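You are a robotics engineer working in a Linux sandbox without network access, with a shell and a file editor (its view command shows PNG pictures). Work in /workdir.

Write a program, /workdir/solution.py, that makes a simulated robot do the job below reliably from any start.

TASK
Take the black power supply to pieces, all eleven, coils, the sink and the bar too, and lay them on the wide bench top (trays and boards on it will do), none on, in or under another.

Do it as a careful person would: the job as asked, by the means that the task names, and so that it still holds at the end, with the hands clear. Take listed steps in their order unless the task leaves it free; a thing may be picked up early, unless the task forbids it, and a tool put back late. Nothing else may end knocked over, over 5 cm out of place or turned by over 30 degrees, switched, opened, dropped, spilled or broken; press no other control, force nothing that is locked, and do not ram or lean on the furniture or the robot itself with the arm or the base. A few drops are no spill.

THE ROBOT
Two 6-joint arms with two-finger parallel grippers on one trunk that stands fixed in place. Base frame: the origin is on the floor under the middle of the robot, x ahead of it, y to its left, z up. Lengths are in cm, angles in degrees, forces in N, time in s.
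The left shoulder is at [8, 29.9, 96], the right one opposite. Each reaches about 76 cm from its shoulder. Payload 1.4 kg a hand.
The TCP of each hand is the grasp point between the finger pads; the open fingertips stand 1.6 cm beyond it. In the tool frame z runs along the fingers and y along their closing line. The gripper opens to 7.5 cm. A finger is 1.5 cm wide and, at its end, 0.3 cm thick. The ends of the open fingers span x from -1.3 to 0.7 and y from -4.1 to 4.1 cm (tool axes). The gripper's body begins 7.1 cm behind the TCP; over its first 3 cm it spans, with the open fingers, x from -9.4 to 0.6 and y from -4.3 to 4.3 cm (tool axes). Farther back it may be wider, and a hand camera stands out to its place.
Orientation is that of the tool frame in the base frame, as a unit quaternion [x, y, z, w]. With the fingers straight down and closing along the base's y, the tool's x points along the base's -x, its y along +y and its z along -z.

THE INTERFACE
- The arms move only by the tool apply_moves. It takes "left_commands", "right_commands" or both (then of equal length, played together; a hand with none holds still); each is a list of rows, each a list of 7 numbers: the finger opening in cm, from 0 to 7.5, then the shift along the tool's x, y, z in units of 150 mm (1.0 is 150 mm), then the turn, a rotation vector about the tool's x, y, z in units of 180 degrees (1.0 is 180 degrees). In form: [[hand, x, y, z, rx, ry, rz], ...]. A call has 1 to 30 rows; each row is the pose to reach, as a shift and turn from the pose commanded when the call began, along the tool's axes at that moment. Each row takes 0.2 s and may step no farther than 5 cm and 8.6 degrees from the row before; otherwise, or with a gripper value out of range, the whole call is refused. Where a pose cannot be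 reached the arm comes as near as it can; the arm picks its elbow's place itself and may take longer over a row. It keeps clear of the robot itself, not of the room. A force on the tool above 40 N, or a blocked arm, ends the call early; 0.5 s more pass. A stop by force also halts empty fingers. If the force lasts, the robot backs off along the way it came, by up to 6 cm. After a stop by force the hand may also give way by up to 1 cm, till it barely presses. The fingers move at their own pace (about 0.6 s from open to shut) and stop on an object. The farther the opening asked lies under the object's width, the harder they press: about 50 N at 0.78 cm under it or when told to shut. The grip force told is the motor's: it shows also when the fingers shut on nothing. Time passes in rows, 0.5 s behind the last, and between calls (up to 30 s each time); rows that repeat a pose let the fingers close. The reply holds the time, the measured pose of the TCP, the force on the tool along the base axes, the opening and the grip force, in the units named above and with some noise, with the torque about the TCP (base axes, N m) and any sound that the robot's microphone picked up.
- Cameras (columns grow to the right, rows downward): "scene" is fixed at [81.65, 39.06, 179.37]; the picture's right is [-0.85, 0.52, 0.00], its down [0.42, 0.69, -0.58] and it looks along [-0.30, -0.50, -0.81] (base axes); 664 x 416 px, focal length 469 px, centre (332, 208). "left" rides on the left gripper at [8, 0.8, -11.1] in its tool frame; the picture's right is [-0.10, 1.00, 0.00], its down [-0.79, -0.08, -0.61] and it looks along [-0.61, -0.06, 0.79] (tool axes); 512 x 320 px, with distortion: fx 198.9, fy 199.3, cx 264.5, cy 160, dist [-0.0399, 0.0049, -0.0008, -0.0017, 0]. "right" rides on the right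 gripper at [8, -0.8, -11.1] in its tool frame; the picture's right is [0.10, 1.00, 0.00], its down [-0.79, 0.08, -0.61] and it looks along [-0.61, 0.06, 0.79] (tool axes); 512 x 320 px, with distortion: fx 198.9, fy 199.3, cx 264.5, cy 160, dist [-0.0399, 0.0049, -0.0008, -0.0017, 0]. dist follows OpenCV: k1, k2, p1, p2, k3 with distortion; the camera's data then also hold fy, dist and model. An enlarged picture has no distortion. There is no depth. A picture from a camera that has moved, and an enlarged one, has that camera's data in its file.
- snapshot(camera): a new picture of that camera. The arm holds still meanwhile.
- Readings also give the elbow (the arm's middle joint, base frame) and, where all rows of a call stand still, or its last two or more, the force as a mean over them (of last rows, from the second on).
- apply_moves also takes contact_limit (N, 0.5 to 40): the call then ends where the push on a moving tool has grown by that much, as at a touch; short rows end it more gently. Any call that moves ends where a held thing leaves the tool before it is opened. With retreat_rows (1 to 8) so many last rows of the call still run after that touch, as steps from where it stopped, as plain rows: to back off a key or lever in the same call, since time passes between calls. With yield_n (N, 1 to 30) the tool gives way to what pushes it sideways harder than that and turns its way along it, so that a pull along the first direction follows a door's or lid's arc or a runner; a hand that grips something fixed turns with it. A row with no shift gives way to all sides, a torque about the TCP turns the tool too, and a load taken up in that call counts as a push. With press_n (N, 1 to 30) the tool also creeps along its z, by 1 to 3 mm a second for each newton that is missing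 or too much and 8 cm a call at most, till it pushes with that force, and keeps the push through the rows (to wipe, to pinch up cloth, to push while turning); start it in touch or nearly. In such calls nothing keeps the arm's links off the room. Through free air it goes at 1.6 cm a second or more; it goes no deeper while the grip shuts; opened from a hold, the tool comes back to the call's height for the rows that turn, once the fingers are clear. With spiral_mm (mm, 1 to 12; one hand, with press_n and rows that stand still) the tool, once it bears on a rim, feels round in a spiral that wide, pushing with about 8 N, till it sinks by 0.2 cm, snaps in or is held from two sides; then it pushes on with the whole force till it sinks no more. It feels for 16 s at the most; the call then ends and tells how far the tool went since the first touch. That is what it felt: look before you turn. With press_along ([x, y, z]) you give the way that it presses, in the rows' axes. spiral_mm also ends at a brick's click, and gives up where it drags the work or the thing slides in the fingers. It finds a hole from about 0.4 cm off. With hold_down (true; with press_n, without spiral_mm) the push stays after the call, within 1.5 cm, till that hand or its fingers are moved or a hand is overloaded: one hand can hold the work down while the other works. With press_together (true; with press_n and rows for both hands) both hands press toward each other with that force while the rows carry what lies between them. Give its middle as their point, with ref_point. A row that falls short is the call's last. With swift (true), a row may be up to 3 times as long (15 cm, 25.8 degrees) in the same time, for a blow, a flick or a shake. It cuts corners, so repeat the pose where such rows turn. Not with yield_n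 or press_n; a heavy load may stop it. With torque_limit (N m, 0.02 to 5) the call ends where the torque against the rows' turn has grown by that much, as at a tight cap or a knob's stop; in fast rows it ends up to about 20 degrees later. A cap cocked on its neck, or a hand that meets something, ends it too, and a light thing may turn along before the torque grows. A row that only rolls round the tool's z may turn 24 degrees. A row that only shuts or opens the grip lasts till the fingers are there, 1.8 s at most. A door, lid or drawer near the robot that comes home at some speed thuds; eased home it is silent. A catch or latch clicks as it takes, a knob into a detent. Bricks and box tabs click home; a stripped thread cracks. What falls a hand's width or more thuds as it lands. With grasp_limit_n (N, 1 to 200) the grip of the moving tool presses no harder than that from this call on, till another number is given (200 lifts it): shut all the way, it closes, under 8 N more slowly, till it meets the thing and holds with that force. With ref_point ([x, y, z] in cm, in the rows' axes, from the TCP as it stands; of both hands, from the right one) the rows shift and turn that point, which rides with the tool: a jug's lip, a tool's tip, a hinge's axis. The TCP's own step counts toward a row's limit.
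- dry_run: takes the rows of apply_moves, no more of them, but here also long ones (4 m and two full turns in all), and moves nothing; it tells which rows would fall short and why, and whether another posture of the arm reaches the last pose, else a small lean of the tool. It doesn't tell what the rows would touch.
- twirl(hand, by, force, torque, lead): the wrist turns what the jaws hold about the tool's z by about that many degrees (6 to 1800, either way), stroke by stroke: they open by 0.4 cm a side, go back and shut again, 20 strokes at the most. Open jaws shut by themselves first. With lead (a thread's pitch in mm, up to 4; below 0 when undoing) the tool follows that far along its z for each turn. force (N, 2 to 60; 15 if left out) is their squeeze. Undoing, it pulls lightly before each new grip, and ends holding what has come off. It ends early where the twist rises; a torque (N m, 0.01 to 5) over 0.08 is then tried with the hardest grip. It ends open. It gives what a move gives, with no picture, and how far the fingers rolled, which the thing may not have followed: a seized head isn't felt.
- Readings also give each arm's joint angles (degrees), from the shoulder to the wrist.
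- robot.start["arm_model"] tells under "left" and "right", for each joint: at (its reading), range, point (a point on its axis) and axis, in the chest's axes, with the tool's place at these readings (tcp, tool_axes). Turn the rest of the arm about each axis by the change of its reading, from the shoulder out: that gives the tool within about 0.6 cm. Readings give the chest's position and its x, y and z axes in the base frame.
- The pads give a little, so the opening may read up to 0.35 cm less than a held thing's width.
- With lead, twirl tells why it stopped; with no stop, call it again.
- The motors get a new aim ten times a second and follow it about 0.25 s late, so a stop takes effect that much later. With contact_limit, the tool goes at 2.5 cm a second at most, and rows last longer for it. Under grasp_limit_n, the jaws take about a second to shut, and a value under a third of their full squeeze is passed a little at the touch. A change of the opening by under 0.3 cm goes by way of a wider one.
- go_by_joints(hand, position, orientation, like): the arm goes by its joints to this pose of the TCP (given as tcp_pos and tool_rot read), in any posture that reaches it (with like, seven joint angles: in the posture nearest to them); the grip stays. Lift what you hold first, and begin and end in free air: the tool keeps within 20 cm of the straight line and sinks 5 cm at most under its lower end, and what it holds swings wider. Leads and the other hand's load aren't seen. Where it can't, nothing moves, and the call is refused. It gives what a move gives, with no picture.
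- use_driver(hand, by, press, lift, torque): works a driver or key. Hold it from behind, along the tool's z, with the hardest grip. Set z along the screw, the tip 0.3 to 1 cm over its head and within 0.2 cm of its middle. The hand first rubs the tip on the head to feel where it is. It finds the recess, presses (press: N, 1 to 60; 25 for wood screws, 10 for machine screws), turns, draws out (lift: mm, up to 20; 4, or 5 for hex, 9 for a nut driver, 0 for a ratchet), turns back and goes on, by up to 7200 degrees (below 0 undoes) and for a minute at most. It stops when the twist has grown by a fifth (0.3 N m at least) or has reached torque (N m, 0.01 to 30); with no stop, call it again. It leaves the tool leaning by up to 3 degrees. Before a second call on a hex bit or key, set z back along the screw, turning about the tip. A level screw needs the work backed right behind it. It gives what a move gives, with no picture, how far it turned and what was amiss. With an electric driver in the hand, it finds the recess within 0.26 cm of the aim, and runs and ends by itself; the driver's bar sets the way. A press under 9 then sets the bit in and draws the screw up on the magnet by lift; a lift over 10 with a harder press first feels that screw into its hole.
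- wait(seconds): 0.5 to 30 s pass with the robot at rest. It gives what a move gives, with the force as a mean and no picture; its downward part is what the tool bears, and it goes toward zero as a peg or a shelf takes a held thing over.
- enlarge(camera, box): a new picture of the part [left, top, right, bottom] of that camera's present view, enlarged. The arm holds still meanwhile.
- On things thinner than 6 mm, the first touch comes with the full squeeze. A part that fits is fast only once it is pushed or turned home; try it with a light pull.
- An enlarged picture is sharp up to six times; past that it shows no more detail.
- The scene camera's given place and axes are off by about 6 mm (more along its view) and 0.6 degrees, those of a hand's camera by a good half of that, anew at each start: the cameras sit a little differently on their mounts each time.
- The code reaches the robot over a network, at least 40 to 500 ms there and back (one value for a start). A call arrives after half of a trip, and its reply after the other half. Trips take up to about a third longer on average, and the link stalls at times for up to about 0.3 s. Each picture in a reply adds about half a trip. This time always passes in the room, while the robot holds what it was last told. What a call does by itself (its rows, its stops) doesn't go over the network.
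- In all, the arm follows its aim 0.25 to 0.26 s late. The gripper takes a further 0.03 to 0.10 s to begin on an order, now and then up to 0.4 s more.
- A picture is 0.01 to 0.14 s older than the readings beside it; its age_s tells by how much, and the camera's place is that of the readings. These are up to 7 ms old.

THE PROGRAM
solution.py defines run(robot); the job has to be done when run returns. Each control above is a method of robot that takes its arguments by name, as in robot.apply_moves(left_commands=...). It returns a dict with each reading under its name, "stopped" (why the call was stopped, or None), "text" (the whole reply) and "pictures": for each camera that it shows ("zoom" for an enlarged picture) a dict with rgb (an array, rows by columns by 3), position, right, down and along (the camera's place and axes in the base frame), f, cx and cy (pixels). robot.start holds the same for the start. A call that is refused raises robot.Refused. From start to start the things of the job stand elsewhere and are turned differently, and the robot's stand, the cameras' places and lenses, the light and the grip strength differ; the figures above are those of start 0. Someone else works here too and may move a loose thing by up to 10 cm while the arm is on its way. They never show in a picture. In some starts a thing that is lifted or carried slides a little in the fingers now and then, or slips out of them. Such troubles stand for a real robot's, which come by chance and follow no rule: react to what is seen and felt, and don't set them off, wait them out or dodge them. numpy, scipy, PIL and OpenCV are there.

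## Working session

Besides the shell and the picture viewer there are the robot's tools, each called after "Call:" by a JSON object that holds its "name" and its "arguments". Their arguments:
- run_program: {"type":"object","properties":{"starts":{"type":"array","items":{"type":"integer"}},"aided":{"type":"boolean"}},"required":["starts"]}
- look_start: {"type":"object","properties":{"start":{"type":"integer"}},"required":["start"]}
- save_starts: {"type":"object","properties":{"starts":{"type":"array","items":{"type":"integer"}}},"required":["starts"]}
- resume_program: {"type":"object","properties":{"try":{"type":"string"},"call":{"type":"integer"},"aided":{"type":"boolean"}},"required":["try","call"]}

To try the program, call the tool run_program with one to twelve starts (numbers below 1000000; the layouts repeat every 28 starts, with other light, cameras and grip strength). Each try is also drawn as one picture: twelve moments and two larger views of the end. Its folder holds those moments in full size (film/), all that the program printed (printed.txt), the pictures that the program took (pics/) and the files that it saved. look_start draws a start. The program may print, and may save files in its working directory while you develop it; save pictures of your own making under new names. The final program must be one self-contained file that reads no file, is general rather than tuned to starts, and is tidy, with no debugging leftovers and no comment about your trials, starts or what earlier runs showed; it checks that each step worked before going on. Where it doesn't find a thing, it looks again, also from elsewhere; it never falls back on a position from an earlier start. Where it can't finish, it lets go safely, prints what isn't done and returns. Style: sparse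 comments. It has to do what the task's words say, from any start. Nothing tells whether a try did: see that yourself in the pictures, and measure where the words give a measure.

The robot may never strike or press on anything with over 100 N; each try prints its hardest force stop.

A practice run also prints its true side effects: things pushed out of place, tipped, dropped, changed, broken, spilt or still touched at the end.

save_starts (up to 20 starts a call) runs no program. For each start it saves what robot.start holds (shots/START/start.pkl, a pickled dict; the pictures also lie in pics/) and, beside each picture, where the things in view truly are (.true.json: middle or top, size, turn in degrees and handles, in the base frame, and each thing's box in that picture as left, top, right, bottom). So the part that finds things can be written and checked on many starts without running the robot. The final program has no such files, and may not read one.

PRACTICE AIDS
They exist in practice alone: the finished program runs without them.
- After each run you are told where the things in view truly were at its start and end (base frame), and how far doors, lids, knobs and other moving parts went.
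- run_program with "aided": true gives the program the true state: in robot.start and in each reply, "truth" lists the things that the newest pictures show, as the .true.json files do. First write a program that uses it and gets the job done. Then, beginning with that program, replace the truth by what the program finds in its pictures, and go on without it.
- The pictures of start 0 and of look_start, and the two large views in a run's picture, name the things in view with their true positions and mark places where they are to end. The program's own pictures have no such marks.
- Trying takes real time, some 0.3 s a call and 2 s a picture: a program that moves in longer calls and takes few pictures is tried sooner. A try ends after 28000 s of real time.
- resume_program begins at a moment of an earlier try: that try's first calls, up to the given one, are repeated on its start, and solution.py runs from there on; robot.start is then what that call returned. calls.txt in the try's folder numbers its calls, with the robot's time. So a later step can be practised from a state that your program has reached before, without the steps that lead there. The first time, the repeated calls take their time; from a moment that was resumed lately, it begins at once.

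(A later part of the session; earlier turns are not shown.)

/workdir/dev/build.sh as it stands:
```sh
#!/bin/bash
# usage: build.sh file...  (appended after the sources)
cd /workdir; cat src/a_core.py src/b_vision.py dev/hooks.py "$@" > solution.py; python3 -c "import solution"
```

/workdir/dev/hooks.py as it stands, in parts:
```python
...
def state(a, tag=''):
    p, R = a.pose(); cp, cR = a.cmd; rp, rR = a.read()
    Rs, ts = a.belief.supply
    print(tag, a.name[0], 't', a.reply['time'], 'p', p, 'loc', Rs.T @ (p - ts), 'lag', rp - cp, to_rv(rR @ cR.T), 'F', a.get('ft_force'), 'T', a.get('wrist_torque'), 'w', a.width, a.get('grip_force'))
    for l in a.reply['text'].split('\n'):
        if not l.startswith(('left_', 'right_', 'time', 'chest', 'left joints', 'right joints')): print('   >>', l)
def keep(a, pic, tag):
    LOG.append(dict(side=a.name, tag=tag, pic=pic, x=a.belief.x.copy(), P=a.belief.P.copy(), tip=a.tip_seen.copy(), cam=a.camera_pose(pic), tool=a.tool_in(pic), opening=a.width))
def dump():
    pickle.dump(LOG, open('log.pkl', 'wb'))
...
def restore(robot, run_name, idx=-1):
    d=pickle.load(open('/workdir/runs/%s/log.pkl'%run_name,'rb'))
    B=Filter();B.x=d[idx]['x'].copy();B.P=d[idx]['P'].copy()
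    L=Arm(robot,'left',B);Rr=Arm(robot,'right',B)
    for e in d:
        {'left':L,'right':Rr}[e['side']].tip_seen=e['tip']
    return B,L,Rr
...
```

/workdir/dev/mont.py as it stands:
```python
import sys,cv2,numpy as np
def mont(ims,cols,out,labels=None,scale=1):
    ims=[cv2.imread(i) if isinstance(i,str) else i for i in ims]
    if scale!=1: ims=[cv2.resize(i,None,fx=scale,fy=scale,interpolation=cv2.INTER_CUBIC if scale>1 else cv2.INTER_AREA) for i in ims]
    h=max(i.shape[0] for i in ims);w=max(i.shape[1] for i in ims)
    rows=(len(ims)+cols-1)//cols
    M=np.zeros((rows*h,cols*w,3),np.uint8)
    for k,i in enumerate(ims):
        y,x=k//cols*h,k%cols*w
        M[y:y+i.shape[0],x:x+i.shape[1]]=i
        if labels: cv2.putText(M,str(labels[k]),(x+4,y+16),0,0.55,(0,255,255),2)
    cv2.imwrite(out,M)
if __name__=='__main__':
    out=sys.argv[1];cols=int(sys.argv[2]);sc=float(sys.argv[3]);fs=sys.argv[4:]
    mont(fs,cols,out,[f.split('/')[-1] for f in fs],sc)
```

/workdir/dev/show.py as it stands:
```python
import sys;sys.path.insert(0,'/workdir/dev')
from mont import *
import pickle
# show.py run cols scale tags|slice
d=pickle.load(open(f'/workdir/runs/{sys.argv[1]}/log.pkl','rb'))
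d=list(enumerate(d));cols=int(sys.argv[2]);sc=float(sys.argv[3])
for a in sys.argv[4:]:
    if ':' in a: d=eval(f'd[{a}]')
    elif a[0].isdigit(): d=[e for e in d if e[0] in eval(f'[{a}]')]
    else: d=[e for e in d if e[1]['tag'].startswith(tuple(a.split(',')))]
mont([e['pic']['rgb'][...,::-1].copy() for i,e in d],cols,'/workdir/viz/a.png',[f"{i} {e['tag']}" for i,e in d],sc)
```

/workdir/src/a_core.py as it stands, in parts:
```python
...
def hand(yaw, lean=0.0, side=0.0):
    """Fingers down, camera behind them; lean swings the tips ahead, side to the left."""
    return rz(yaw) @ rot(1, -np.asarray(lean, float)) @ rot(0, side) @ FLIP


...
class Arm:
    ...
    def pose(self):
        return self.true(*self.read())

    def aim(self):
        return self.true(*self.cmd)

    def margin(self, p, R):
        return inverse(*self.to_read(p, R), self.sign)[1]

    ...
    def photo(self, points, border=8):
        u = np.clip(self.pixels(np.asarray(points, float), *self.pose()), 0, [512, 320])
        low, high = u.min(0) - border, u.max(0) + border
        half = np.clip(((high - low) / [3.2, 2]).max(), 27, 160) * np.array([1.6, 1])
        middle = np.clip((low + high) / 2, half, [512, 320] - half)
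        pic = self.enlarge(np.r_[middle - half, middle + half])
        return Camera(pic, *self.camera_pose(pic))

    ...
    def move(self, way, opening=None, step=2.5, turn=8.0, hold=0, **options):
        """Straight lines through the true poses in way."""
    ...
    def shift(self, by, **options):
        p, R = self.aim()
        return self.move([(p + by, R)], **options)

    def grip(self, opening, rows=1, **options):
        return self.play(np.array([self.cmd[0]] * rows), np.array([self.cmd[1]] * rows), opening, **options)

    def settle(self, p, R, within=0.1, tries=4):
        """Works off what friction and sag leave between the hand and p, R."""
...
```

View /workdir/viz/a.png

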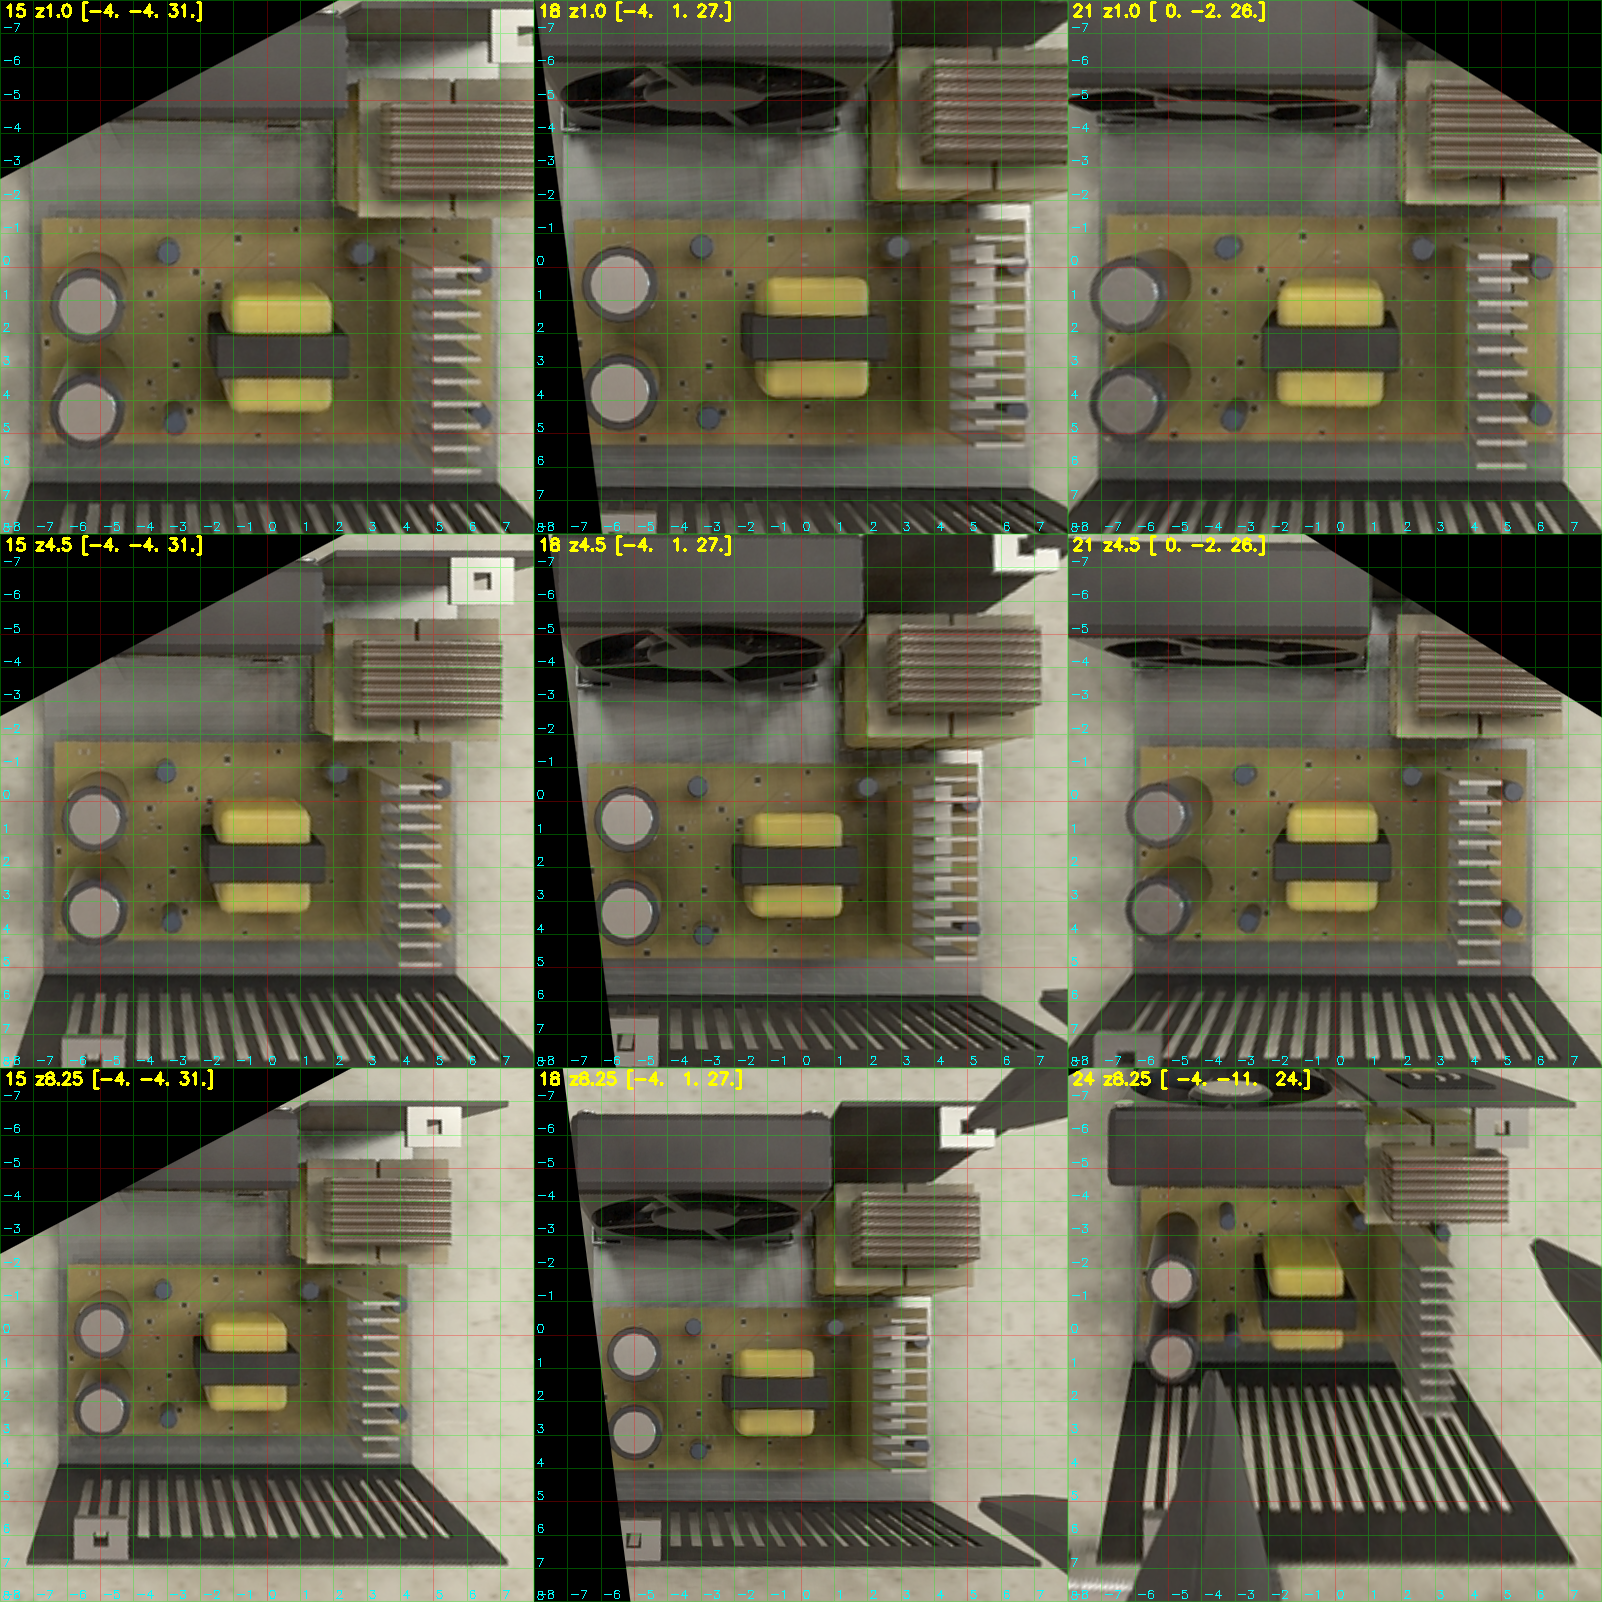

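```bash
cd /workdir && cat > dev/x4.py <<'E'
NAMES=['black supply chassis','supply circuit board','comb heat sink','dusty supply fan','leaved steel core','taped choke coil','leaved steel bar']
def TT(a,names=NAMES):
    for t in a.reply['truth']:
        if t['name'] in names: print('      ',t['name'][-9:],t['centre'],t['yaw'],t['tilt'],end=';')
    print()
def overview(L,tag):
    Rs,ts=L.belief.supply
    L.move([(L.aim()[0]*[1,1,0]+[0,0,94],L.aim()[1]),(ts+Rs@[3,0,17],hand(L.belief.x[44]+30,-5))],opening=7.5,step=4)
    keep(L,L.photo(np.array([(x,y,z) for x in(-7.3,7.3) for y in(-7,7) for z in(0,8.3)])@Rs.T+ts,4).pic,tag)
def take(a,tag,at,dyaw,opening,to,force=200,way=([0,0,1],[0,0,1],[0,0,2],[0,0,5]),pre=0):
    Rs,ts=a.belief.supply;R=hand(a.belief.x[44]+dyaw);p=Rs@at+ts
    print('==',tag,a.margin(p,R))
    a.move([(p*[1,1,0]+[0,0,89],R)],opening=opening,step=4,turn=16,swift=True);a.settle(p*[1,1,0]+[0,0,89],R,.15,2)
    a.move([(p,R)],step=1,hold=2);state(a,'down');a.settle(p,R,.1,2);TT(a)
    a.grip(0,grasp_limit_n=force);a.grip(0,3);state(a,'shut');TT(a)
    for d in way:
        a.shift(Rs@d,step=.5,hold=3);state(a,'up');TT(a)
    keep(a,a.photo([a.pose()[0]+[0,0,-2]],60).pic,tag)
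    q=np.array([*to,p[2]-0.1])
    a.move([(q*[1,1,0]+[0,0,a.aim()[0][2]],R)],step=3);a.move([(q,R)],step=1.5,hold=3);state(a,'put')
    a.grip(opening,2);a.shift([0,0,5],step=1.5);keep(a,a.photo([q+[0,0,-2]],60).pic,tag+' put');TT(a)
    overview(a,'after '+tag);TT(a)
def run(robot):
    robot.start=robot.wait(seconds=0.5)
    B,L,Rr=restore(robot,'008_start26')
    try:
        overview(L,'first');TT(L)
        take(L,'fan',[-3,-5.5,8.3],0,4.0,[30,-3])
        take(L,'bar',[4.3,-3.6,7.05],90,5.2,[37,0])
        take(L,'sink',[4.2,2,5.9],90,2.6,[43,2])
        take(L,'board',[0,2,4.0],0,4.6,[38,-7],way=([0,0,1],[0,0,1],[0,-.7,2],[0,0,6]))
        take(L,'coils',[4.3,-3.6,4.6],90,6.2,[46,24],way=([0,0,1],[0,0,1],[0,.6,1],[0,0,1],[0,0,5]))
    finally: dump()
    print('.\n'*1000)
E
bash dev/build.sh dev/x4.py
```

```text
(no output)
```

Call:
{"name": "resume_program", "arguments": {"try": "008_start26", "call": 131, "aided": true}}

```text
start 26: the program ran to its end; ended at 421 s after 102 calls; force stops 0; side effects: none; picture: runs/011_start26/film.png
truly, at the start (base frame, cm): wide bench top top [45.0, -7.0, 76.0], turned -90.0 degrees; black supply chassis middle [37.7, 15.7, 80.1], turned -88.0 degrees; dusty supply fan middle [32.1, 18.5, 80.2], turned -88.0 degrees; black supply hood middle [37.7, 15.7, 81.4], turned -88.0 degrees; brass hood screw middle [43.7, 21.0, 84.9], turned -88.0 degrees; brass hood screw middle [31.7, 10.5, 84.9], turned -88.0 degrees; dust brush middle [55.0, 28.0, 76.8], turned -86.0 degrees; thumb screw middle [59.2, 10.0, 84.9], turned -90.0 degrees; sponge middle [64.5, 18.0, 77.6]; sleeved loom middle [63.9, 29.6, 76.8]; scrap scale tare button middle [55.4, 46.0, 77.9], slid to -0.0 (shut 0.0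, open 0.2); supply rocker switch middle [67.4, 26.6, 80.6], turned to -11.0 degrees (shut -11.0, open 11.0); mended supply connector middle [62.5, 36.0, 76.5], turned 0.0 degrees; supply hood middle [65.0, 5.0, 80.4], turned -90.0 degrees; start bridge middle [62.5, 38.0, 76.5], turned 0.0 degrees; dead supply board middle [64.5, 5.0, 79.2], turned -90.0 degrees
truly, at the end (base frame, cm): wide bench top top [45.0, -7.0, 76.0], turned -90.0 degrees; black supply chassis middle [40.6, 4.0, 80.1], turned -88.0 degrees; supply circuit board middle [42.6, 4.0, 78.7], turned -88.0 degrees; comb heat sink middle [42.7, -0.2, 79.4], turned -88.0 degrees; dusty supply fan middle [31.1, -3.1, 80.0], turned -88.0 degrees; leaved steel core middle [37.1, -0.4, 78.8], turned -88.0 degrees; taped choke coil middle [37.1, 0.8, 79.3], turned -88.0 degrees; taped choke coil middle [37.1, -1.7, 79.3], turned -88.0 degrees; leaved steel bar middle [37.1, -0.4, 81.9], turned -88.0 degrees; black supply hood middle [34.3, 37.5, 81.1], turned -90.0 degrees; dust brush middle [55.0, 28.0, 76.8], turned -86.0 degrees; thumb screw middle [59.2, 10.0, 84.9], turned -90.0 degrees; supply rocker switch middle [67.4, 26.6, 80.6], turned to -11.0 degrees (shut -11.0, open 11.0); sleeved loom middle [63.9, 29.6, 76.8]; sponge middle [64.5, 18.0, 77.6]; mended supply connector middle [62.5, 36.0, 76.5], turned 0.0 degrees
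truly, parts that move: scrap scale tare button slides from 0 (shut) to 2 (open) mm: -0 at the start, -0 to -0 on the way, -0 at the end; supply rocker switch turns from -11 (shut) to 11 (open) degrees: -11 at the start, -11 to -11 on the way, -11 at the end
4, 78.8] -88.0 0;       hoke coil [37.1, 0.8, 79.3] -88.0 0;       hoke coil [37.1, -1.7, 79.3] -88.0 0;       steel bar [37.1, -0.4, 81.9] -88.0 0;
       y chassis [40.6, 4.0, 80.1] -88.0 0;       uit board [42.6, 4.0, 78.7] -88.0 0;       heat sink [42.7, -0.2, 79.4] -88.0 0;       upply fan [31.1, -3.1, 80.0] -88.0 0;       teel core [37.1, -0.4, 78.8] -88.0 0;       hoke coil [37.1, 0.8, 79.3] -88.0 0;       hoke coil [37.1, -1.7, 79.3] -88.0 0;       steel bar [37.1, -0.4, 81.9] -88.0 0;
.
.
.
.
.
.
.
.
.
.
.
.
.
.
.
.
.
.
.
.
.
.
.
.
.
.
.
.
.
.
.
.
.
.
.
.
.
.
.
.
.
.
.
.
.
.
.
.
.
.
.
.
.
.
.
.
.
.
.
.
.
.
.
.
.
.
.
.
.
.
.
.
.
.
.
.
.
.
.
.
.
.
.
.
.
.
.
.
.
.
.
.
.
.
.
.
.
.
.
.
.
.
.
.
.
.
.
.
.
.
.
.
.
.
.
.
.
.
.
.
.
.
.
.
.
.
.
.
.
.
.
.
.
.
.
.
.
.
.
.
.
.
.
.
.
.
.
.
.
.
.
.
.
.
.
.
.
.
.
.
.
.
.
.
.
.
.
.
.
.
.
.
.
.
.
.
.
.
.
.
.
.
.
.
.
.
.
.
.
.
.
.
.
.
.
.
.
.
.
.
.
.
.
.
.
.
.
.
.
.
.
.
.
.
.
.
.
.
.
.
.
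.
.
.
.
.
.
.
.
.
.
.
.
.
.
.
.
.
.
.
.
.
.
.
.
.
.
.
.
.
.
.
.
.
.
.
.
.
.
.
.
.
.
.
.
.
.
.
.
.
.
.
.
.
.
.
.
.
.
.
.
.
.
.
.
.
.
.
.
.
.
.
.
.
.
.
.
.
.
.
.
.
.
.
.
.
.
.
.
.
.
.
.
.
.
.
.
.
.
.
.
.
.
.
.
.
.
.
.
.
.
.
.
.
.
.
.
.
.
.
.
.
.
.
.
.
.
.
.
.
.
.
.
.
.
.
.
.
.
.
.
.
.
.
.
.
.
.
.
.
.
.
.
.
.
.
.
.
.
.
.
.
.
.
.
.
.
.
.
.
.
.
.
.
.
.
.
.
.
.
.
.
.
.
.
.
.
.
.
.
.
.
.
.
.
.
.
.
.
.
.
.
.
.
.
.
.
.
.
.
.
.
.
.
.
.
.
.
.
.
.
.
.
.
.
.
.
.
.
.
.
.
.
.
.
.
.
.
.
.
.
.
.
.
.
.
.
.
.
.
.
.
.
.
.
.
.
.
.
.
.
.
.
.
.
.
.
.
.
.
.
.
.
.
.
.
.
.
.
.
.
.
.
.
.
.
.
.
.
.
.
.
.
.
.
.
.
.
.
.
.
.
.
.
.
.
.
.
.
.
.
.
.
.
.
.
.
.
.
.
.
.
.
.
.
.
.
.
.
.
.
.
.
.
.
.
.
.
.
.
.
.
.
.
.
.
.
.
.
.
.
.
.
.
.
.
.
.
.
.
.
.
.
.
.
.
.
.
.
.
.
.
.
.
.
.
.
.
.
.
.
.
.
.
.
.
.
.
.
.
.
.
.
.
.
.
.
.
.
.
.
.
.
.
.
.
.
.
.
.
.
.
.
.
.
.
.
.
.
.
.
.
.
.
.
.
.
.
.
.
.
.
.
.
.
.
.
.
.
.
.
.
.
.
.
.
.
.
.
.
.
.
.
.
.
.
.
.
.
.
.
.
.
.
.
.
.
.
.
.
.
.
.
.
.
.
.
.
.
.
.
.
.
.
.
.
.
.
.
.
.
.
.
.
.
.
.
.
.
.
.
.
.
.
.
.
.
.
.
.
.
.
.
.
.
.
.
.
.
.
.
.
.
.
.
.
.
.
.
.
.
.
.
.
.
.
.
.
.
.
.
.
.
.
.
.
.
.
.
.
.
.
.
.
.
.
.
.
.
.
.
.
.
.
.
.
.
.
.
.
.
.
.
.
.
.
.
.
.
.
.
.
.
.
.
.
.
.
.
.
.
.
.
.
.
.
.
.
.
.
.
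.
.
.
.
.
.
.
.
.
.
.
.
.
.
.
.
.
.
.
.
.
.
.
.
.
.
.
.
.
.
.
.
.
.
.
.
.
.
.
.
.
.
.
.
.
.
.
.
.
.
.
.
.
.
.
.
.
.
.
.
.
.
.
.
.
.
.
.
.
.
.
.
.
.
.
.
.
.
.
.
.
.
.
.
.
.
.
.
.
.
.
.
.
.
.
.
.
.
.
.
.
.
.
.
.
.
.
.
.
.
.
.
.
.
.
.
.
.
.
.
.
.
.
.
.
.
.
.
.
.
.
.
.
.
.
.
.
.
.
.
.
.
.
.
.
.
.
.
.
.
.
.
.
.
.
.
.
.
.
.
.
.
.
.
.
.
.
.
.
.
.
.
.
.
.
.
.
.
.
```

```bash
cd /workdir && grep -v '^\.$' runs/011_start26/printed.txt | sed 's/       / /g; s/ -88.0 0//g' | cut -c1-330 | head -75
```

```text
 y chassis [37.6, 15.7, 80.1] -87.0 0; uit board [39.6, 15.8, 78.7] -87.0 0; heat sink [39.8, 11.6, 79.4] -87.0 0; upply fan [32.0, 18.5, 80.2] -87.0 0; teel core [34.2, 11.3, 78.8] -87.0 0; hoke coil [34.2, 12.5, 79.3] -87.0 0; hoke coil [34.3, 10.0, 79.3] -87.0 0; steel bar [34.2, 11.3, 81.9] -87.0 0;
== fan 46.47512541035266
down l t 250.0 p [30.71 18.56 84.62] loc [-2.94 -5.42  8.62] lag [ 0.08 -0.06  0.34] [-0.18 -0.91 -0.55] F [-0.1  0.8  0.8] T [ 0.03  0.   -0.02] w 3.97 0.1
 y chassis [37.6, 15.7, 80.1] -87.0 0; uit board [39.6, 15.8, 78.7] -87.0 0; heat sink [39.8, 11.6, 79.4] -87.0 0; upply fan [32.0, 18.5, 80.2] -87.0 0; teel core [34.2, 11.3, 78.8] -87.0 0; hoke coil [34.2, 12.5, 79.3] -87.0 0; hoke coil [34.3, 10.0, 79.3] -87.0 0; steel bar [34.2, 11.3, 81.9] -87.0 0;
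shut l t 255.3 p [30.66 18.65 84.23] loc [-3.02 -5.47  8.23] lag [0.01 0.   0.14] [ 0.27 -0.66 -0.88] F [0.1 0.3 0.2] T [-0.01  0.04  0.  ] w 2.36 52.7
 y chassis [37.6, 15.7, 80.1] -87.0 0; uit board [39.6, 15.8, 78.7] -87.0 0; heat sink [39.8, 11.6, 79.4] -87.0 0; upply fan [32.0, 18.5, 80.2] -87.0 0; teel core [34.2, 11.3, 78.8] -87.0 0; hoke coil [34.2, 12.5, 79.3] -87.0 0; hoke coil [34.3, 10.0, 79.3] -87.0 0; steel bar [34.2, 11.3, 81.9] -87.0 0;
up l t 257.4 p [30.59 18.71 84.31] loc [-3.09 -5.54  8.31] lag [-0.06  0.07 -0.78] [ 0.33 -0.41 -0.72] F [-0.1  0.2 -6.9] T [ 0.09 -0.03  0.06] w 2.36 53.0
 y chassis [37.6, 15.7, 80.2] -87.0 0; uit board [39.6, 15.8, 78.7] -87.0 0; heat sink [39.8, 11.6, 79.4] -87.0 0; upply fan [32.0, 18.5, 80.2] -87.0 0; teel core [34.2, 11.3, 78.8] -87.0 0; hoke coil [34.2, 12.5, 79.3] -87.0 0; hoke coil [34.3, 10.0, 79.3] -87.0 0; steel bar [34.2, 11.3, 81.9] -87.0 0;
up l t 259.8 p [30.09 18.89 84.83] loc [-3.29 -6.03  8.83] lag [-0.57  0.24 -1.31] [ 0.94  1.06 -0.83] F [ 0.2 -0.7 -8.1] T [0.16 0.09 0.05] w 2.36 52.7
 y chassis [37.0, 15.9, 80.4] -87.0 2; uit board [39.0, 16.0, 78.9] -87.0 2; heat sink [39.2, 11.8, 79.6] -87.0 2; upply fan [31.4, 18.7, 80.7] -87.0 2; teel core [33.6, 11.5, 79.1] -87.0 2; hoke coil [33.5, 12.7, 79.6] -87.0 2; hoke coil [33.6, 10.2, 79.6] -87.0 2; steel bar [33.7, 11.4, 82.3] -87.0 2;
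up l t 262.4 p [30.42 18.66 87.77] loc [-3.04 -5.71 11.77] lag [-0.23  0.01 -0.33] [ 0.16  0.07 -0.82] F [-0.2  0.2 -1.3] T [-0.02 -0.04 -0.02] w 2.36 53.0
   >> heard: pop
 y chassis [36.8, 16.0, 80.1] -87.0 0; uit board [38.8, 16.1, 78.7] -87.0 0; heat sink [39.0, 11.9, 79.4] -87.0 0; upply fan [31.8, 18.4, 83.7] -87.0 1; teel core [33.4, 11.6, 78.8] -87.0 0; hoke coil [33.4, 12.8, 79.3] -87.0 0; hoke coil [33.5, 10.3, 79.3] -87.0 0; steel bar [33.4, 11.6, 81.9] -87.0 0;
up l t 266.1 p [30.51 18.6  92.76] loc [-2.98 -5.63 16.76] lag [-0.14 -0.04 -0.34] [ 0.15  0.07 -0.82] F [-0.1  0.9 -2.3] T [-0.01  0.01 -0.03] w 2.36 52.6
 y chassis [36.8, 16.0, 80.1] -87.0 0; uit board [38.8, 16.1, 78.7] -87.0 0; heat sink [39.0, 11.9, 79.4] -87.0 0; upply fan [31.8, 18.4, 88.7] -87.0 1; teel core [33.4, 11.6, 78.8] -87.0 0; hoke coil [33.4, 12.8, 79.3] -87.0 0; hoke coil [33.5, 10.3, 79.3] -87.0 0; steel bar [33.4, 11.6, 81.9] -87.0 0;
put l t 272.2 p [29.75 -3.03 84.34] loc [18.6  -7.25  8.34] lag [-0.26 -0.03  0.15] [-0.17 -0.46 -0.71] F [-0.5 -0.1  0.2] T [-0.05  0.03 -0.03] w 2.36 53.4
 y chassis [36.8, 16.0, 80.1] -87.0 0; uit board [38.8, 16.1, 78.7] -87.0 0; heat sink [39.0, 11.9, 79.4] -87.0 0; upply fan [31.1, -3.1, 80.0]; teel core [33.4, 11.6, 78.8] -87.0 0; hoke coil [33.4, 12.8, 79.3] -87.0 0; hoke coil [33.5, 10.3, 79.3] -87.0 0; steel bar [33.4, 11.6, 81.9] -87.0 0;
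 y chassis [36.8, 16.0, 80.1] -87.0 0; uit board [38.8, 16.1, 78.7] -87.0 0; heat sink [39.0, 11.9, 79.4] -87.0 0; upply fan [31.1, -3.1, 80.0]; teel core [33.4, 11.6, 78.8] -87.0 0; hoke coil [33.4, 12.8, 79.3] -87.0 0; hoke coil [33.5, 10.3, 79.3] -87.0 0; steel bar [33.4, 11.6, 81.9] -87.0 0;
== bar 43.946881956958634
down l t 284.7 p [32.81 11.38 83.34] loc [ 4.32 -3.62  7.34] lag [-0.02 -0.03  0.31] [-0.28 -0.77 -0.27] F [-0.4 -0.7  0.9] T [0.01 0.03 0.  ] w 5.17 0.0
 y chassis [36.8, 16.0, 80.1] -87.0 0; uit board [38.8, 16.1, 78.7] -87.0 0; heat sink [39.0, 11.9, 79.4] -87.0 0; upply fan [31.1, -3.1, 80.0]; teel core [33.4, 11.6, 78.8] -87.0 0; hoke coil [33.4, 12.8, 79.3] -87.0 0; hoke coil [33.5, 10.3, 79.3] -87.0 0; steel bar [33.4, 11.6, 81.9] -87.0 0;
shut l t 290.3 p [32.89 11.5  83.06] loc [ 4.21 -3.53  7.06] lag [-0.13  0.19  0.08] [ 0.59 -0.56 -0.83] F [-1.5  0.5  0.1] T [ 0.04 -0.08 -0.06] w 3.81 52.6
 y chassis [36.8, 15.8, 80.1] -87.0 0; uit board [38.8, 15.9, 78.7] -87.0 0; heat sink [39.0, 11.7, 79.4] -87.0 0; upply fan [31.1, -3.1, 80.0]; teel core [33.5, 11.3, 78.8] -87.0 0; hoke coil [33.4, 12.5, 79.3] -87.0 0; hoke coil [33.5, 10.0, 79.3] -87.0 0; steel bar [33.5, 11.3, 81.9] -87.0 0;
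up l t 292.4 p [32.83 11.53 83.2 ] loc [ 4.18 -3.59  7.2 ] lag [-0.19  0.22 -0.79] [ 0.7  -0.32 -0.72] F [ 0.2  1.1 -6.2] T [0.01 0.03 0.  ] w 3.81 53.1
 y chassis [36.8, 15.8, 80.2] -87.0 0; uit board [38.8, 15.9, 78.7] -87.0 0; heat sink [39.1, 11.7, 79.4] -87.0 0; upply fan [31.1, -3.1, 80.0]; teel core [33.5, 11.3, 78.8] -87.0 0; hoke coil [33.4, 12.5, 79.3] -87.0 0; hoke coil [33.6, 10.0, 79.3] -87.0 0; steel bar [33.5, 11.3, 81.9] -87.0 0;
up l t 294.6 p [32.54 11.63 83.45] loc [ 4.06 -3.87  7.45] lag [-0.49  0.32 -1.56] [ 0.78  0.6  -0.74] F [-0.5  0.  -9.5] T [-0.22  0.09  0.  ] w 3.81 52.8
 y chassis [36.4, 15.8, 80.3] -87.0 1; uit board [38.4, 15.9, 78.8] -87.0 1; heat sink [38.7, 11.7, 79.5] -87.0 1; upply fan [31.1, -3.1, 80.0]; teel core [33.1, 11.3, 79.0] -87.0 1; hoke coil [33.0, 12.5, 79.5] -87.0 1; hoke coil [33.2, 10.1, 79.5] -87.0 1; steel bar [33.1, 11.3, 82.1] -87.0 1;
up l t 297.1 p [32.59 11.49 85.  ] loc [ 4.21 -3.84  9.  ] lag [-0.45  0.17 -2.03] [ 0.88  1.06 -0.75] F [ 0.5  0.  -9.1] T [-0.24  0.13 -0.01] w 3.81 52.4
 y chassis [36.5, 15.7, 81.8] -87.0 2; uit board [38.4, 15.8, 80.3] -87.0 2; heat sink [38.7, 11.7, 81.0] -87.0 2; upply fan [31.1, -3.1, 80.0]; teel core [33.1, 11.2, 80.5] -87.0 2; hoke coil [33.0, 12.5, 81.0] -87.0 2; hoke coil [33.2, 10.0, 81.0] -87.0 2; steel bar [33.2, 11.2, 83.7] -87.0 2;
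up l t 300.8 p [32.8  11.42 89.97] loc [ 4.28 -3.63 13.97] lag [-0.24  0.11 -2.06] [ 0.88  1.18 -0.75] F [ -0.3   0.8 -10.1] T [-0.26  0.09  0.01] w 3.81 52.9
 y chassis [36.7, 15.6, 86.7] -87.0 2; uit board [38.6, 15.7, 85.2] -87.0 2; heat sink [38.9, 11.5, 85.9] -87.0 2; upply fan [31.1, -3.1, 80.0]; teel core [33.3, 11.1, 85.5] -87.0 2; hoke coil [33.2, 12.4, 86.0] -87.0 2; hoke coil [33.4, 9.9, 86.0] -87.0 2; steel bar [33.4, 11.1, 88.6] -87.0 2;
put l t 306.4 p [36.63 -0.03 83.29] loc [15.88 -0.26  7.29] lag [-0.37 -0.04  0.32] [ 0.19  0.48 -0.41] F [ 1.3 -2.7  2.8] T [0.31 0.01 0.01] w 3.81 53.3
 y chassis [40.4, 4.3, 80.1] -87.0 0; uit board [42.4, 4.4, 78.7] -87.0 0; heat sink [42.6, 0.2, 79.4] -87.0 0; upply fan [31.1, -3.1, 80.0]; teel core [37.1, -0.2, 78.8] -87.0 0; hoke coil [37.0, 1.1, 79.3] -87.0 0; hoke coil [37.1, -1.4, 79.3] -87.0 0; steel bar [37.1, -0.2, 81.9] -87.0 0;
 y chassis [40.4, 4.3, 80.1] -87.0 0; uit board [42.4, 4.4, 78.7] -87.0 0; heat sink [42.6, 0.2, 79.4] -87.0 0; upply fan [31.1, -3.1, 80.0]; teel core [37.1, -0.2, 78.8] -87.0 0; hoke coil [37.0, 1.1, 79.3] -87.0 0; hoke coil [37.1, -1.4, 79.3] -87.0 0; steel bar [37.1, -0.2, 81.9] -87.0 0;
== sink 40.43848806326811
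down l t 320.6 p [38.5  11.63 82.33] loc [4.31 2.08 6.33] lag [ 0.09 -0.11  0.46] [-0.3  -1.04 -0.27] F [-0.1  0.   0. ] T [-0.02  0.04  0.03] w 2.57 0.1
 y chassis [40.4, 4.3, 80.1] -87.0 0; uit board [42.4, 4.4, 78.7] -87.0 0; heat sink [42.6, 0.2, 79.4] -87.0 0; upply fan [31.1, -3.1, 80.0]; teel core [37.1, -0.2, 78.8] -87.0 0; hoke coil [37.0, 1.1, 79.3] -87.0 0; hoke coil [37.1, -1.4, 79.3] -87.0 0; steel bar [37.1, -0.2, 81.9] -87.0 0;
shut l t 326.0 p [38.53 11.49 82.11] loc [4.45 2.1  6.11] lag [ 0.26 -0.36  0.92] [-0.84 -1.75 -0.73] F [ 0.3  1.8 -0.3] T [-0.01  0.   -0.03] w 0.0 41.6
 y chassis [40.4, 4.3, 80.1] -87.0 0; uit board [42.4, 4.4, 78.7] -87.0 0; heat sink [42.6, 0.2, 79.4] -87.0 0; upply fan [31.1, -3.1, 80.0]; teel core [37.1, -0.2, 78.8] -87.0 0; hoke coil [37.0, 1.1, 79.3] -87.0 0; hoke coil [37.1, -1.4, 79.3] -87.0 0; steel bar [37.1, -0.2, 81.9] -87.0 0;
up l t 328.1 p [38.13 11.69 82.38] loc [4.23 1.71 6.38] lag [-0.15 -0.16  0.15] [-0.41 -0.59 -0.74] F [ 0.4  0.3 -0.4] T [-0.03 -0.03  0.01] w 0.0 40.5
 y chassis [40.4, 4.3, 80.1] -87.0 0; uit board [42.4, 4.4, 78.7] -87.0 0; heat sink [42.6, 0.2, 79.4] -87.0 0; upply fan [31.1, -3.1, 80.0]; teel core [37.1, -0.2, 78.8] -87.0 0; hoke coil [37.0, 1.1, 79.3] -87.0 0; hoke coil [37.1, -1.4, 79.3] -87.0 0; steel bar [37.1, -0.2, 81.9] -87.0 0;
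up l t 330.3 p [37.99 11.73 83.  ] loc [4.18 1.57 7.  ] lag [-0.3  -0.12 -0.24] [-0.08 -0.12 -0.74] F [ 0.1 -0.2 -0.6] T [-0.04 -0.01 -0.03] w 0.0 41.0
 y chassis [40.4, 4.3, 80.1] -87.0 0; uit board [42.4, 4.4, 78.7] -87.0 0; heat sink [42.6, 0.2, 79.4] -87.0 0; upply fan [31.1, -3.1, 80.0]; teel core [37.1, -0.2, 78.8] -87.0 0; hoke coil [37.0, 1.1, 79.3] -87.0 0; hoke coil [37.1, -1.4, 79.3] -87.0 0; steel bar [37.1, -0.2, 81.9] -87.0 0;
up l t 332.8 p [38.05 11.75 85.07] loc [4.17 1.64 9.07] lag [-0.23 -0.1  -0.18] [-0.2  -0.13 -0.74] F [-0.9  0.3 -0.3] T [-0.02 -0.05 -0.02] w 0.0 40.7
 y chassis [40.4, 4.3, 80.1] -87.0 0; uit board [42.4, 4.4, 78.7] -87.0 0; heat sink [42.6, 0.2, 79.4] -87.0 0; upply fan [31.1, -3.1, 80.0]; teel core [37.1, -0.2, 78.8] -87.0 0; hoke coil [37.0, 1.1, 79.3] -87.0 0; hoke coil [37.1, -1.4, 79.3] -87.0 0; steel bar [37.1, -0.2, 81.9] -87.0 0;
up l t 336.6 p [38.   11.76 89.96] loc [ 4.16  1.59 13.96] lag [-0.28 -0.09 -0.28] [-0.09 -0.12 -0.74] F [ 0.5 -0.4  0. ] T [-0.01 -0.03  0.01] w 0.0 41.1
 y chassis [40.4, 4.3, 80.1] -87.0 0; uit board [42.4, 4.4, 78.7] -87.0 0; heat sink [42.6, 0.2, 79.4] -87.0 0; upply fan [31.1, -3.1, 80.0]; teel core [37.1, -0.2, 78.8] -87.0 0; hoke coil [37.0, 1.1, 79.3] -87.0 0; hoke coil [37.1, -1.4, 79.3] -87.0 0; steel bar [37.1, -0.2, 81.9] -87.0 0;
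put l t 341.9 p [42.34  2.   82.47] loc [14.08  5.53  6.47] lag [-0.66 -0.01  0.65] [ 0.33  0.8  -0.53] F [ 1.5 -1.4  3.9] T [ 0.04 -0.15  0.01] w 0.0 40.8
 y chassis [40.6, 4.0, 80.1]; uit board [42.6, 4.0, 78.7]; heat sink [42.7, -0.2, 79.4]; upply fan [31.1, -3.1, 80.0]; teel core [37.1, -0.4, 78.8]; hoke coil [37.1, 0.8, 79.3]; hoke coil [37.1, -1.7, 79.3]; steel bar [37.1, -0.4, 81.9];
 y chassis [40.6, 4.0, 80.1]; uit board [42.6, 4.0, 78.7]; heat sink [42.7, -0.2, 79.4]; upply fan [31.1, -3.1, 80.0]; teel core [37.1, -0.4, 78.8]; hoke coil [37.1, 0.8, 79.3]; hoke coil [37.1, -1.7, 79.3]; steel bar [37.1, -0.4, 81.9];
== board 48.8025418788788
down l t 355.6 p [33.36 18.87 82.82] loc [-3.13 -2.76  6.82] lag [-4.9   2.98  2.59] [5.17 7.88 0.11] F [-0.7  0.4 -0.2] T [-0.01  0.    0.  ] w 4.59 0.0
 y chassis [40.6, 4.0, 80.1]; uit board [42.6, 4.0, 78.7]; heat sink [42.7, -0.2, 79.4]; upply fan [31.1, -3.1, 80.0]; teel core [37.1, -0.4, 78.8]; hoke coil [37.1, 0.8, 79.3]; hoke coil [37.1, -1.7, 79.3]; steel bar [37.1, -0.4, 81.9];
shut l t 361.0 p [37.56 16.26 79.45] loc [-0.37  1.32  3.45] lag [-5.44  3.37  1.45] [5.54 8.09 0.24] F [-0.5  0.3 -0.1] T [0.   0.   0.01] w 0.0 39.7
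 y chassis [40.6, 4.0, 80.1]; uit board [42.6, 4.0, 78.7]; heat sink [42.7, -0.2, 79.4]; upply fan [31.1, -3.1, 80.0]; teel core [37.1, -0.4, 78.8]; hoke coil [37.1, 0.8, 79.3]; hoke coil [37.1, -1.7, 79.3]; steel bar [37.1, -0.4, 81.9];
up l t 363.2 p [37.64 16.23 80.04] loc [-0.33  1.4   4.04] lag [-5.37  3.33  1.02] [5.77 8.5  0.23] F [-0.1  0.1 -1.1] T [-0.02 -0.01  0.03] w 0.0 39.3
 y chassis [40.6, 4.0, 80.1]; uit board [42.6, 4.0, 78.7]; heat sink [42.7, -0.2, 79.4]; upply fan [31.1, -3.1, 80.0]; teel core [37.1, -0.4, 78.8]; hoke coil [37.1, 0.8, 79.3]; hoke coil [37.1, -1.7, 79.3]; steel bar [37.1, -0.4, 81.9];
up l t 365.3 p [37.8  16.14 81.07] loc [-0.23  1.56  5.07] lag [-5.2   3.24  1.06] [5.77 8.34 0.24] F [-0.3  0.4 -0.4] T [ 0.   -0.02 -0.02] w 0.0 40.1
 y chassis [40.6, 4.0, 80.1]; uit board [42.6, 4.0, 78.7]; heat sink [42.7, -0.2, 79.4]; upply fan [31.1, -3.1, 80.0]; teel core [37.1, -0.4, 78.8]; hoke coil [37.1, 0.8, 79.3]; hoke coil [37.1, -1.7, 79.3]; steel bar [37.1, -0.4, 81.9];
up l t 367.9 p [37.43 15.98 83.14] loc [-0.09  1.19  7.14] lag [-4.87  3.12  1.12] [5.8  8.48 0.23] F [ 0.8 -0.8 -0.2] T [-0.02 -0.02 -0.01] w 0.0 40.1
 y chassis [40.6, 4.0, 80.1]; uit board [42.6, 4.0, 78.7]; heat sink [42.7, -0.2, 79.4]; upply fan [31.1, -3.1, 80.0]; teel core [37.1, -0.4, 78.8]; hoke coil [37.1, 0.8, 79.3]; hoke coil [37.1, -1.7, 79.3]; steel bar [37.1, -0.4, 81.9];
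up l t 372.0 p [38.36 15.36 89.13] loc [ 0.57  2.09 13.13] lag [-3.95  2.49  1.11] [5.65 8.3  0.07] F [-0.4 -0.4 -0.2] T [-0.03 -0.01 -0.01] w 0.0 39.8
 y chassis [40.6, 4.0, 80.1]; uit board [42.6, 4.0, 78.7]; heat sink [42.7, -0.2, 79.4]; upply fan [31.1, -3.1, 80.0]; teel core [37.1, -0.4, 78.8]; hoke coil [37.1, 0.8, 79.3]; hoke coil [37.1, -1.7, 79.3]; steel bar [37.1, -0.4, 81.9];
put l t 377.8 p [36.67 -5.45 80.54] loc [21.29 -0.44  4.54] lag [-1.33  1.57  0.54] [2.49 2.71 0.11] F [-1.1  1.9  0.2] T [ 0.    0.05 -0.02] w 0.0 39.8
 y chassis [40.6, 4.0, 80.1]; uit board [42.6, 4.0, 78.7]; heat sink [42.7, -0.2, 79.4]; upply fan [31.1, -3.1, 80.0]; teel core [37.1, -0.4, 78.8]; hoke coil [37.1, 0.8, 79.3]; hoke coil [37.1, -1.7, 79.3]; steel bar [37.1, -0.4, 81.9];
 y chassis [40.6, 4.0, 80.1]; uit board [42.6, 4.0, 78.7]; heat sink [42.7, -0.2, 79.4]; upply fan [31.1, -3.1, 80.0]; teel core [37.1, -0.4, 78.8]; hoke coil [37.1, 0.8, 79.3]; hoke coil [37.1, -1.7, 79.3]; steel bar [37.1, -0.4, 81.9];
== coils 48.866793960722035
down l t 391.7 p [30.21 14.44 84.55] loc [ 1.17 -6.1   8.55] lag [-2.61  3.08  3.72] [ 6.89  5.38 -0.01] F [ 0.9 -1.2  1.5] T [0.01 0.02 0.04] w 6.17 0.1
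 y chassis [40.6, 4.0, 80.1]; uit board [42.6, 4.0, 78.7]; heat sink [42.7, -0.2, 79.4]; upply fan [31.1, -3.1, 80.0]; teel core [37.1, -0.4, 78.8]; hoke coil [37.1, 0.8, 79.3]; hoke coil [37.1, -1.7, 79.3]; steel bar [37.1, -0.4, 81.9];
shut l t 397.1 p [32.68 11.77 80.1 ] loc [ 3.93 -3.73  4.1 ] lag [-2.95  3.81  2.85] [7.15 5.35 0.1 ] F [ 0.   0.1 -0.2] T [0.03 0.02 0.01] w 0.0 39.1
 y chassis [40.6, 4.0, 80.1]; uit board [42.6, 4.0, 78.7]; heat sink [42.7, -0.2, 79.4]; upply fan [31.1, -3.1, 80.0]; teel core [37.1, -0.4, 78.8]; hoke coil [37.1, 0.8, 79.3]; hoke coil [37.1, -1.7, 79.3]; steel bar [37.1, -0.4, 81.9];
up l t 399.3 p [32.59 11.82 80.7 ] loc [ 3.88 -3.82  4.7 ] lag [-3.05  3.86  2.43] [7.6  5.93 0.08] F [-0.3 -0.2  0.4] T [-0.02  0.    0.  ] w 0.0 39.0
 y chassis [40.6, 4.0, 80.1]; uit board [42.6, 4.0, 78.7]; heat sink [42.7, -0.2, 79.4]; upply fan [31.1, -3.1, 80.0]; teel core [37.1, -0.4, 78.8]; hoke coil [37.1, 0.8, 79.3]; hoke coil [37.1, -1.7, 79.3]; steel bar [37.1, -0.4, 81.9];
up l t 401.4 p [32.74 11.69 81.73] loc [ 4.01 -3.67  5.73] lag [-2.9   3.74  2.45] [ 7.49  5.8  -0.04] F [-0.2 -0.5  0.3] T [-0.04 -0.01 -0.02] w 0.0 39.2
 y chassis [40.6, 4.0, 80.1]; uit board [42.6, 4.0, 78.7]; heat sink [42.7, -0.2, 79.4]; upply fan [31.1, -3.1, 80.0]; teel core [37.1, -0.4, 78.8]; hoke coil [37.1, 0.8, 79.3]; hoke coil [37.1, -1.7, 79.3]; steel bar [37.1, -0.4, 81.9];
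```

```bash
cd /workdir && sed -n '128,200p' runs/011_start26/calls.txt | tr '\n' ';'; python3 dev/show.py 011_start26 4 0.8 0:8
```

```text
128 245.0 s enlarge;129 245.7 s enlarge;130 246.3 s enlarge;131 240.4 s enlarge;132 242.0 s wait;133 244.4 s apply_moves;134 244.8 s enlarge;135 246.5 s apply_moves;136 247.6 s apply_moves;137 250.0 s apply_moves;138 251.1 s apply_moves;139 252.3 s apply_moves;140 253.7 s apply_moves;141 255.3 s apply_moves;142 257.4 s apply_moves;143 259.8 s apply_moves;144 262.4 s apply_moves;145 266.1 s apply_moves;146 266.7 s enlarge;147 269.5 s apply_moves;148 272.2 s apply_moves;149 273.8 s apply_moves;150 275.6 s apply_moves;151 276.0 s enlarge;152 278.6 s apply_moves;153 279.1 s enlarge;154 281.0 s apply_moves;155 282.1 s apply_moves;156 284.7 s apply_moves;157 285.8 s apply_moves;158 286.9 s apply_moves;159 288.8 s apply_moves;160 290.3 s apply_moves;161 292.4 s apply_moves;162 294.6 s apply_moves;163 297.1 s apply_moves;164 300.8 s apply_moves;165 301.3 s enlarge;166 303.4 s apply_moves;167 306.4 s apply_moves;168 307.9 s apply_moves;169 309.7 s apply_moves;170 310.1 s enlarge;171 313.3 s apply_moves;172 313.7 s enlarge;173 315.7 s apply_moves;174 316.8 s apply_moves;175 317.9 s apply_moves;176 320.6 s apply_moves;177 321.9 s apply_moves;178 323.1 s apply_moves;179 324.4 s apply_moves;180 326.0 s apply_moves;181 328.1 s apply_moves;182 330.3 s apply_moves;183 332.8 s apply_moves;184 336.6 s apply_moves;185 337.2 s enlarge;186 339.2 s apply_moves;187 341.9 s apply_moves;188 343.5 s apply_moves;189 345.2 s apply_moves;190 345.7 s enlarge;191 347.3 s apply_moves;192 347.7 s enlarge;193 350.1 s apply_moves;194 351.2 s apply_moves;195 352.5 s apply_moves;196 355.6 s apply_moves;197 356.7 s apply_moves;198 357.9 s apply_moves;199 359.4 s apply_moves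;200 361.0 s apply_moves;
```

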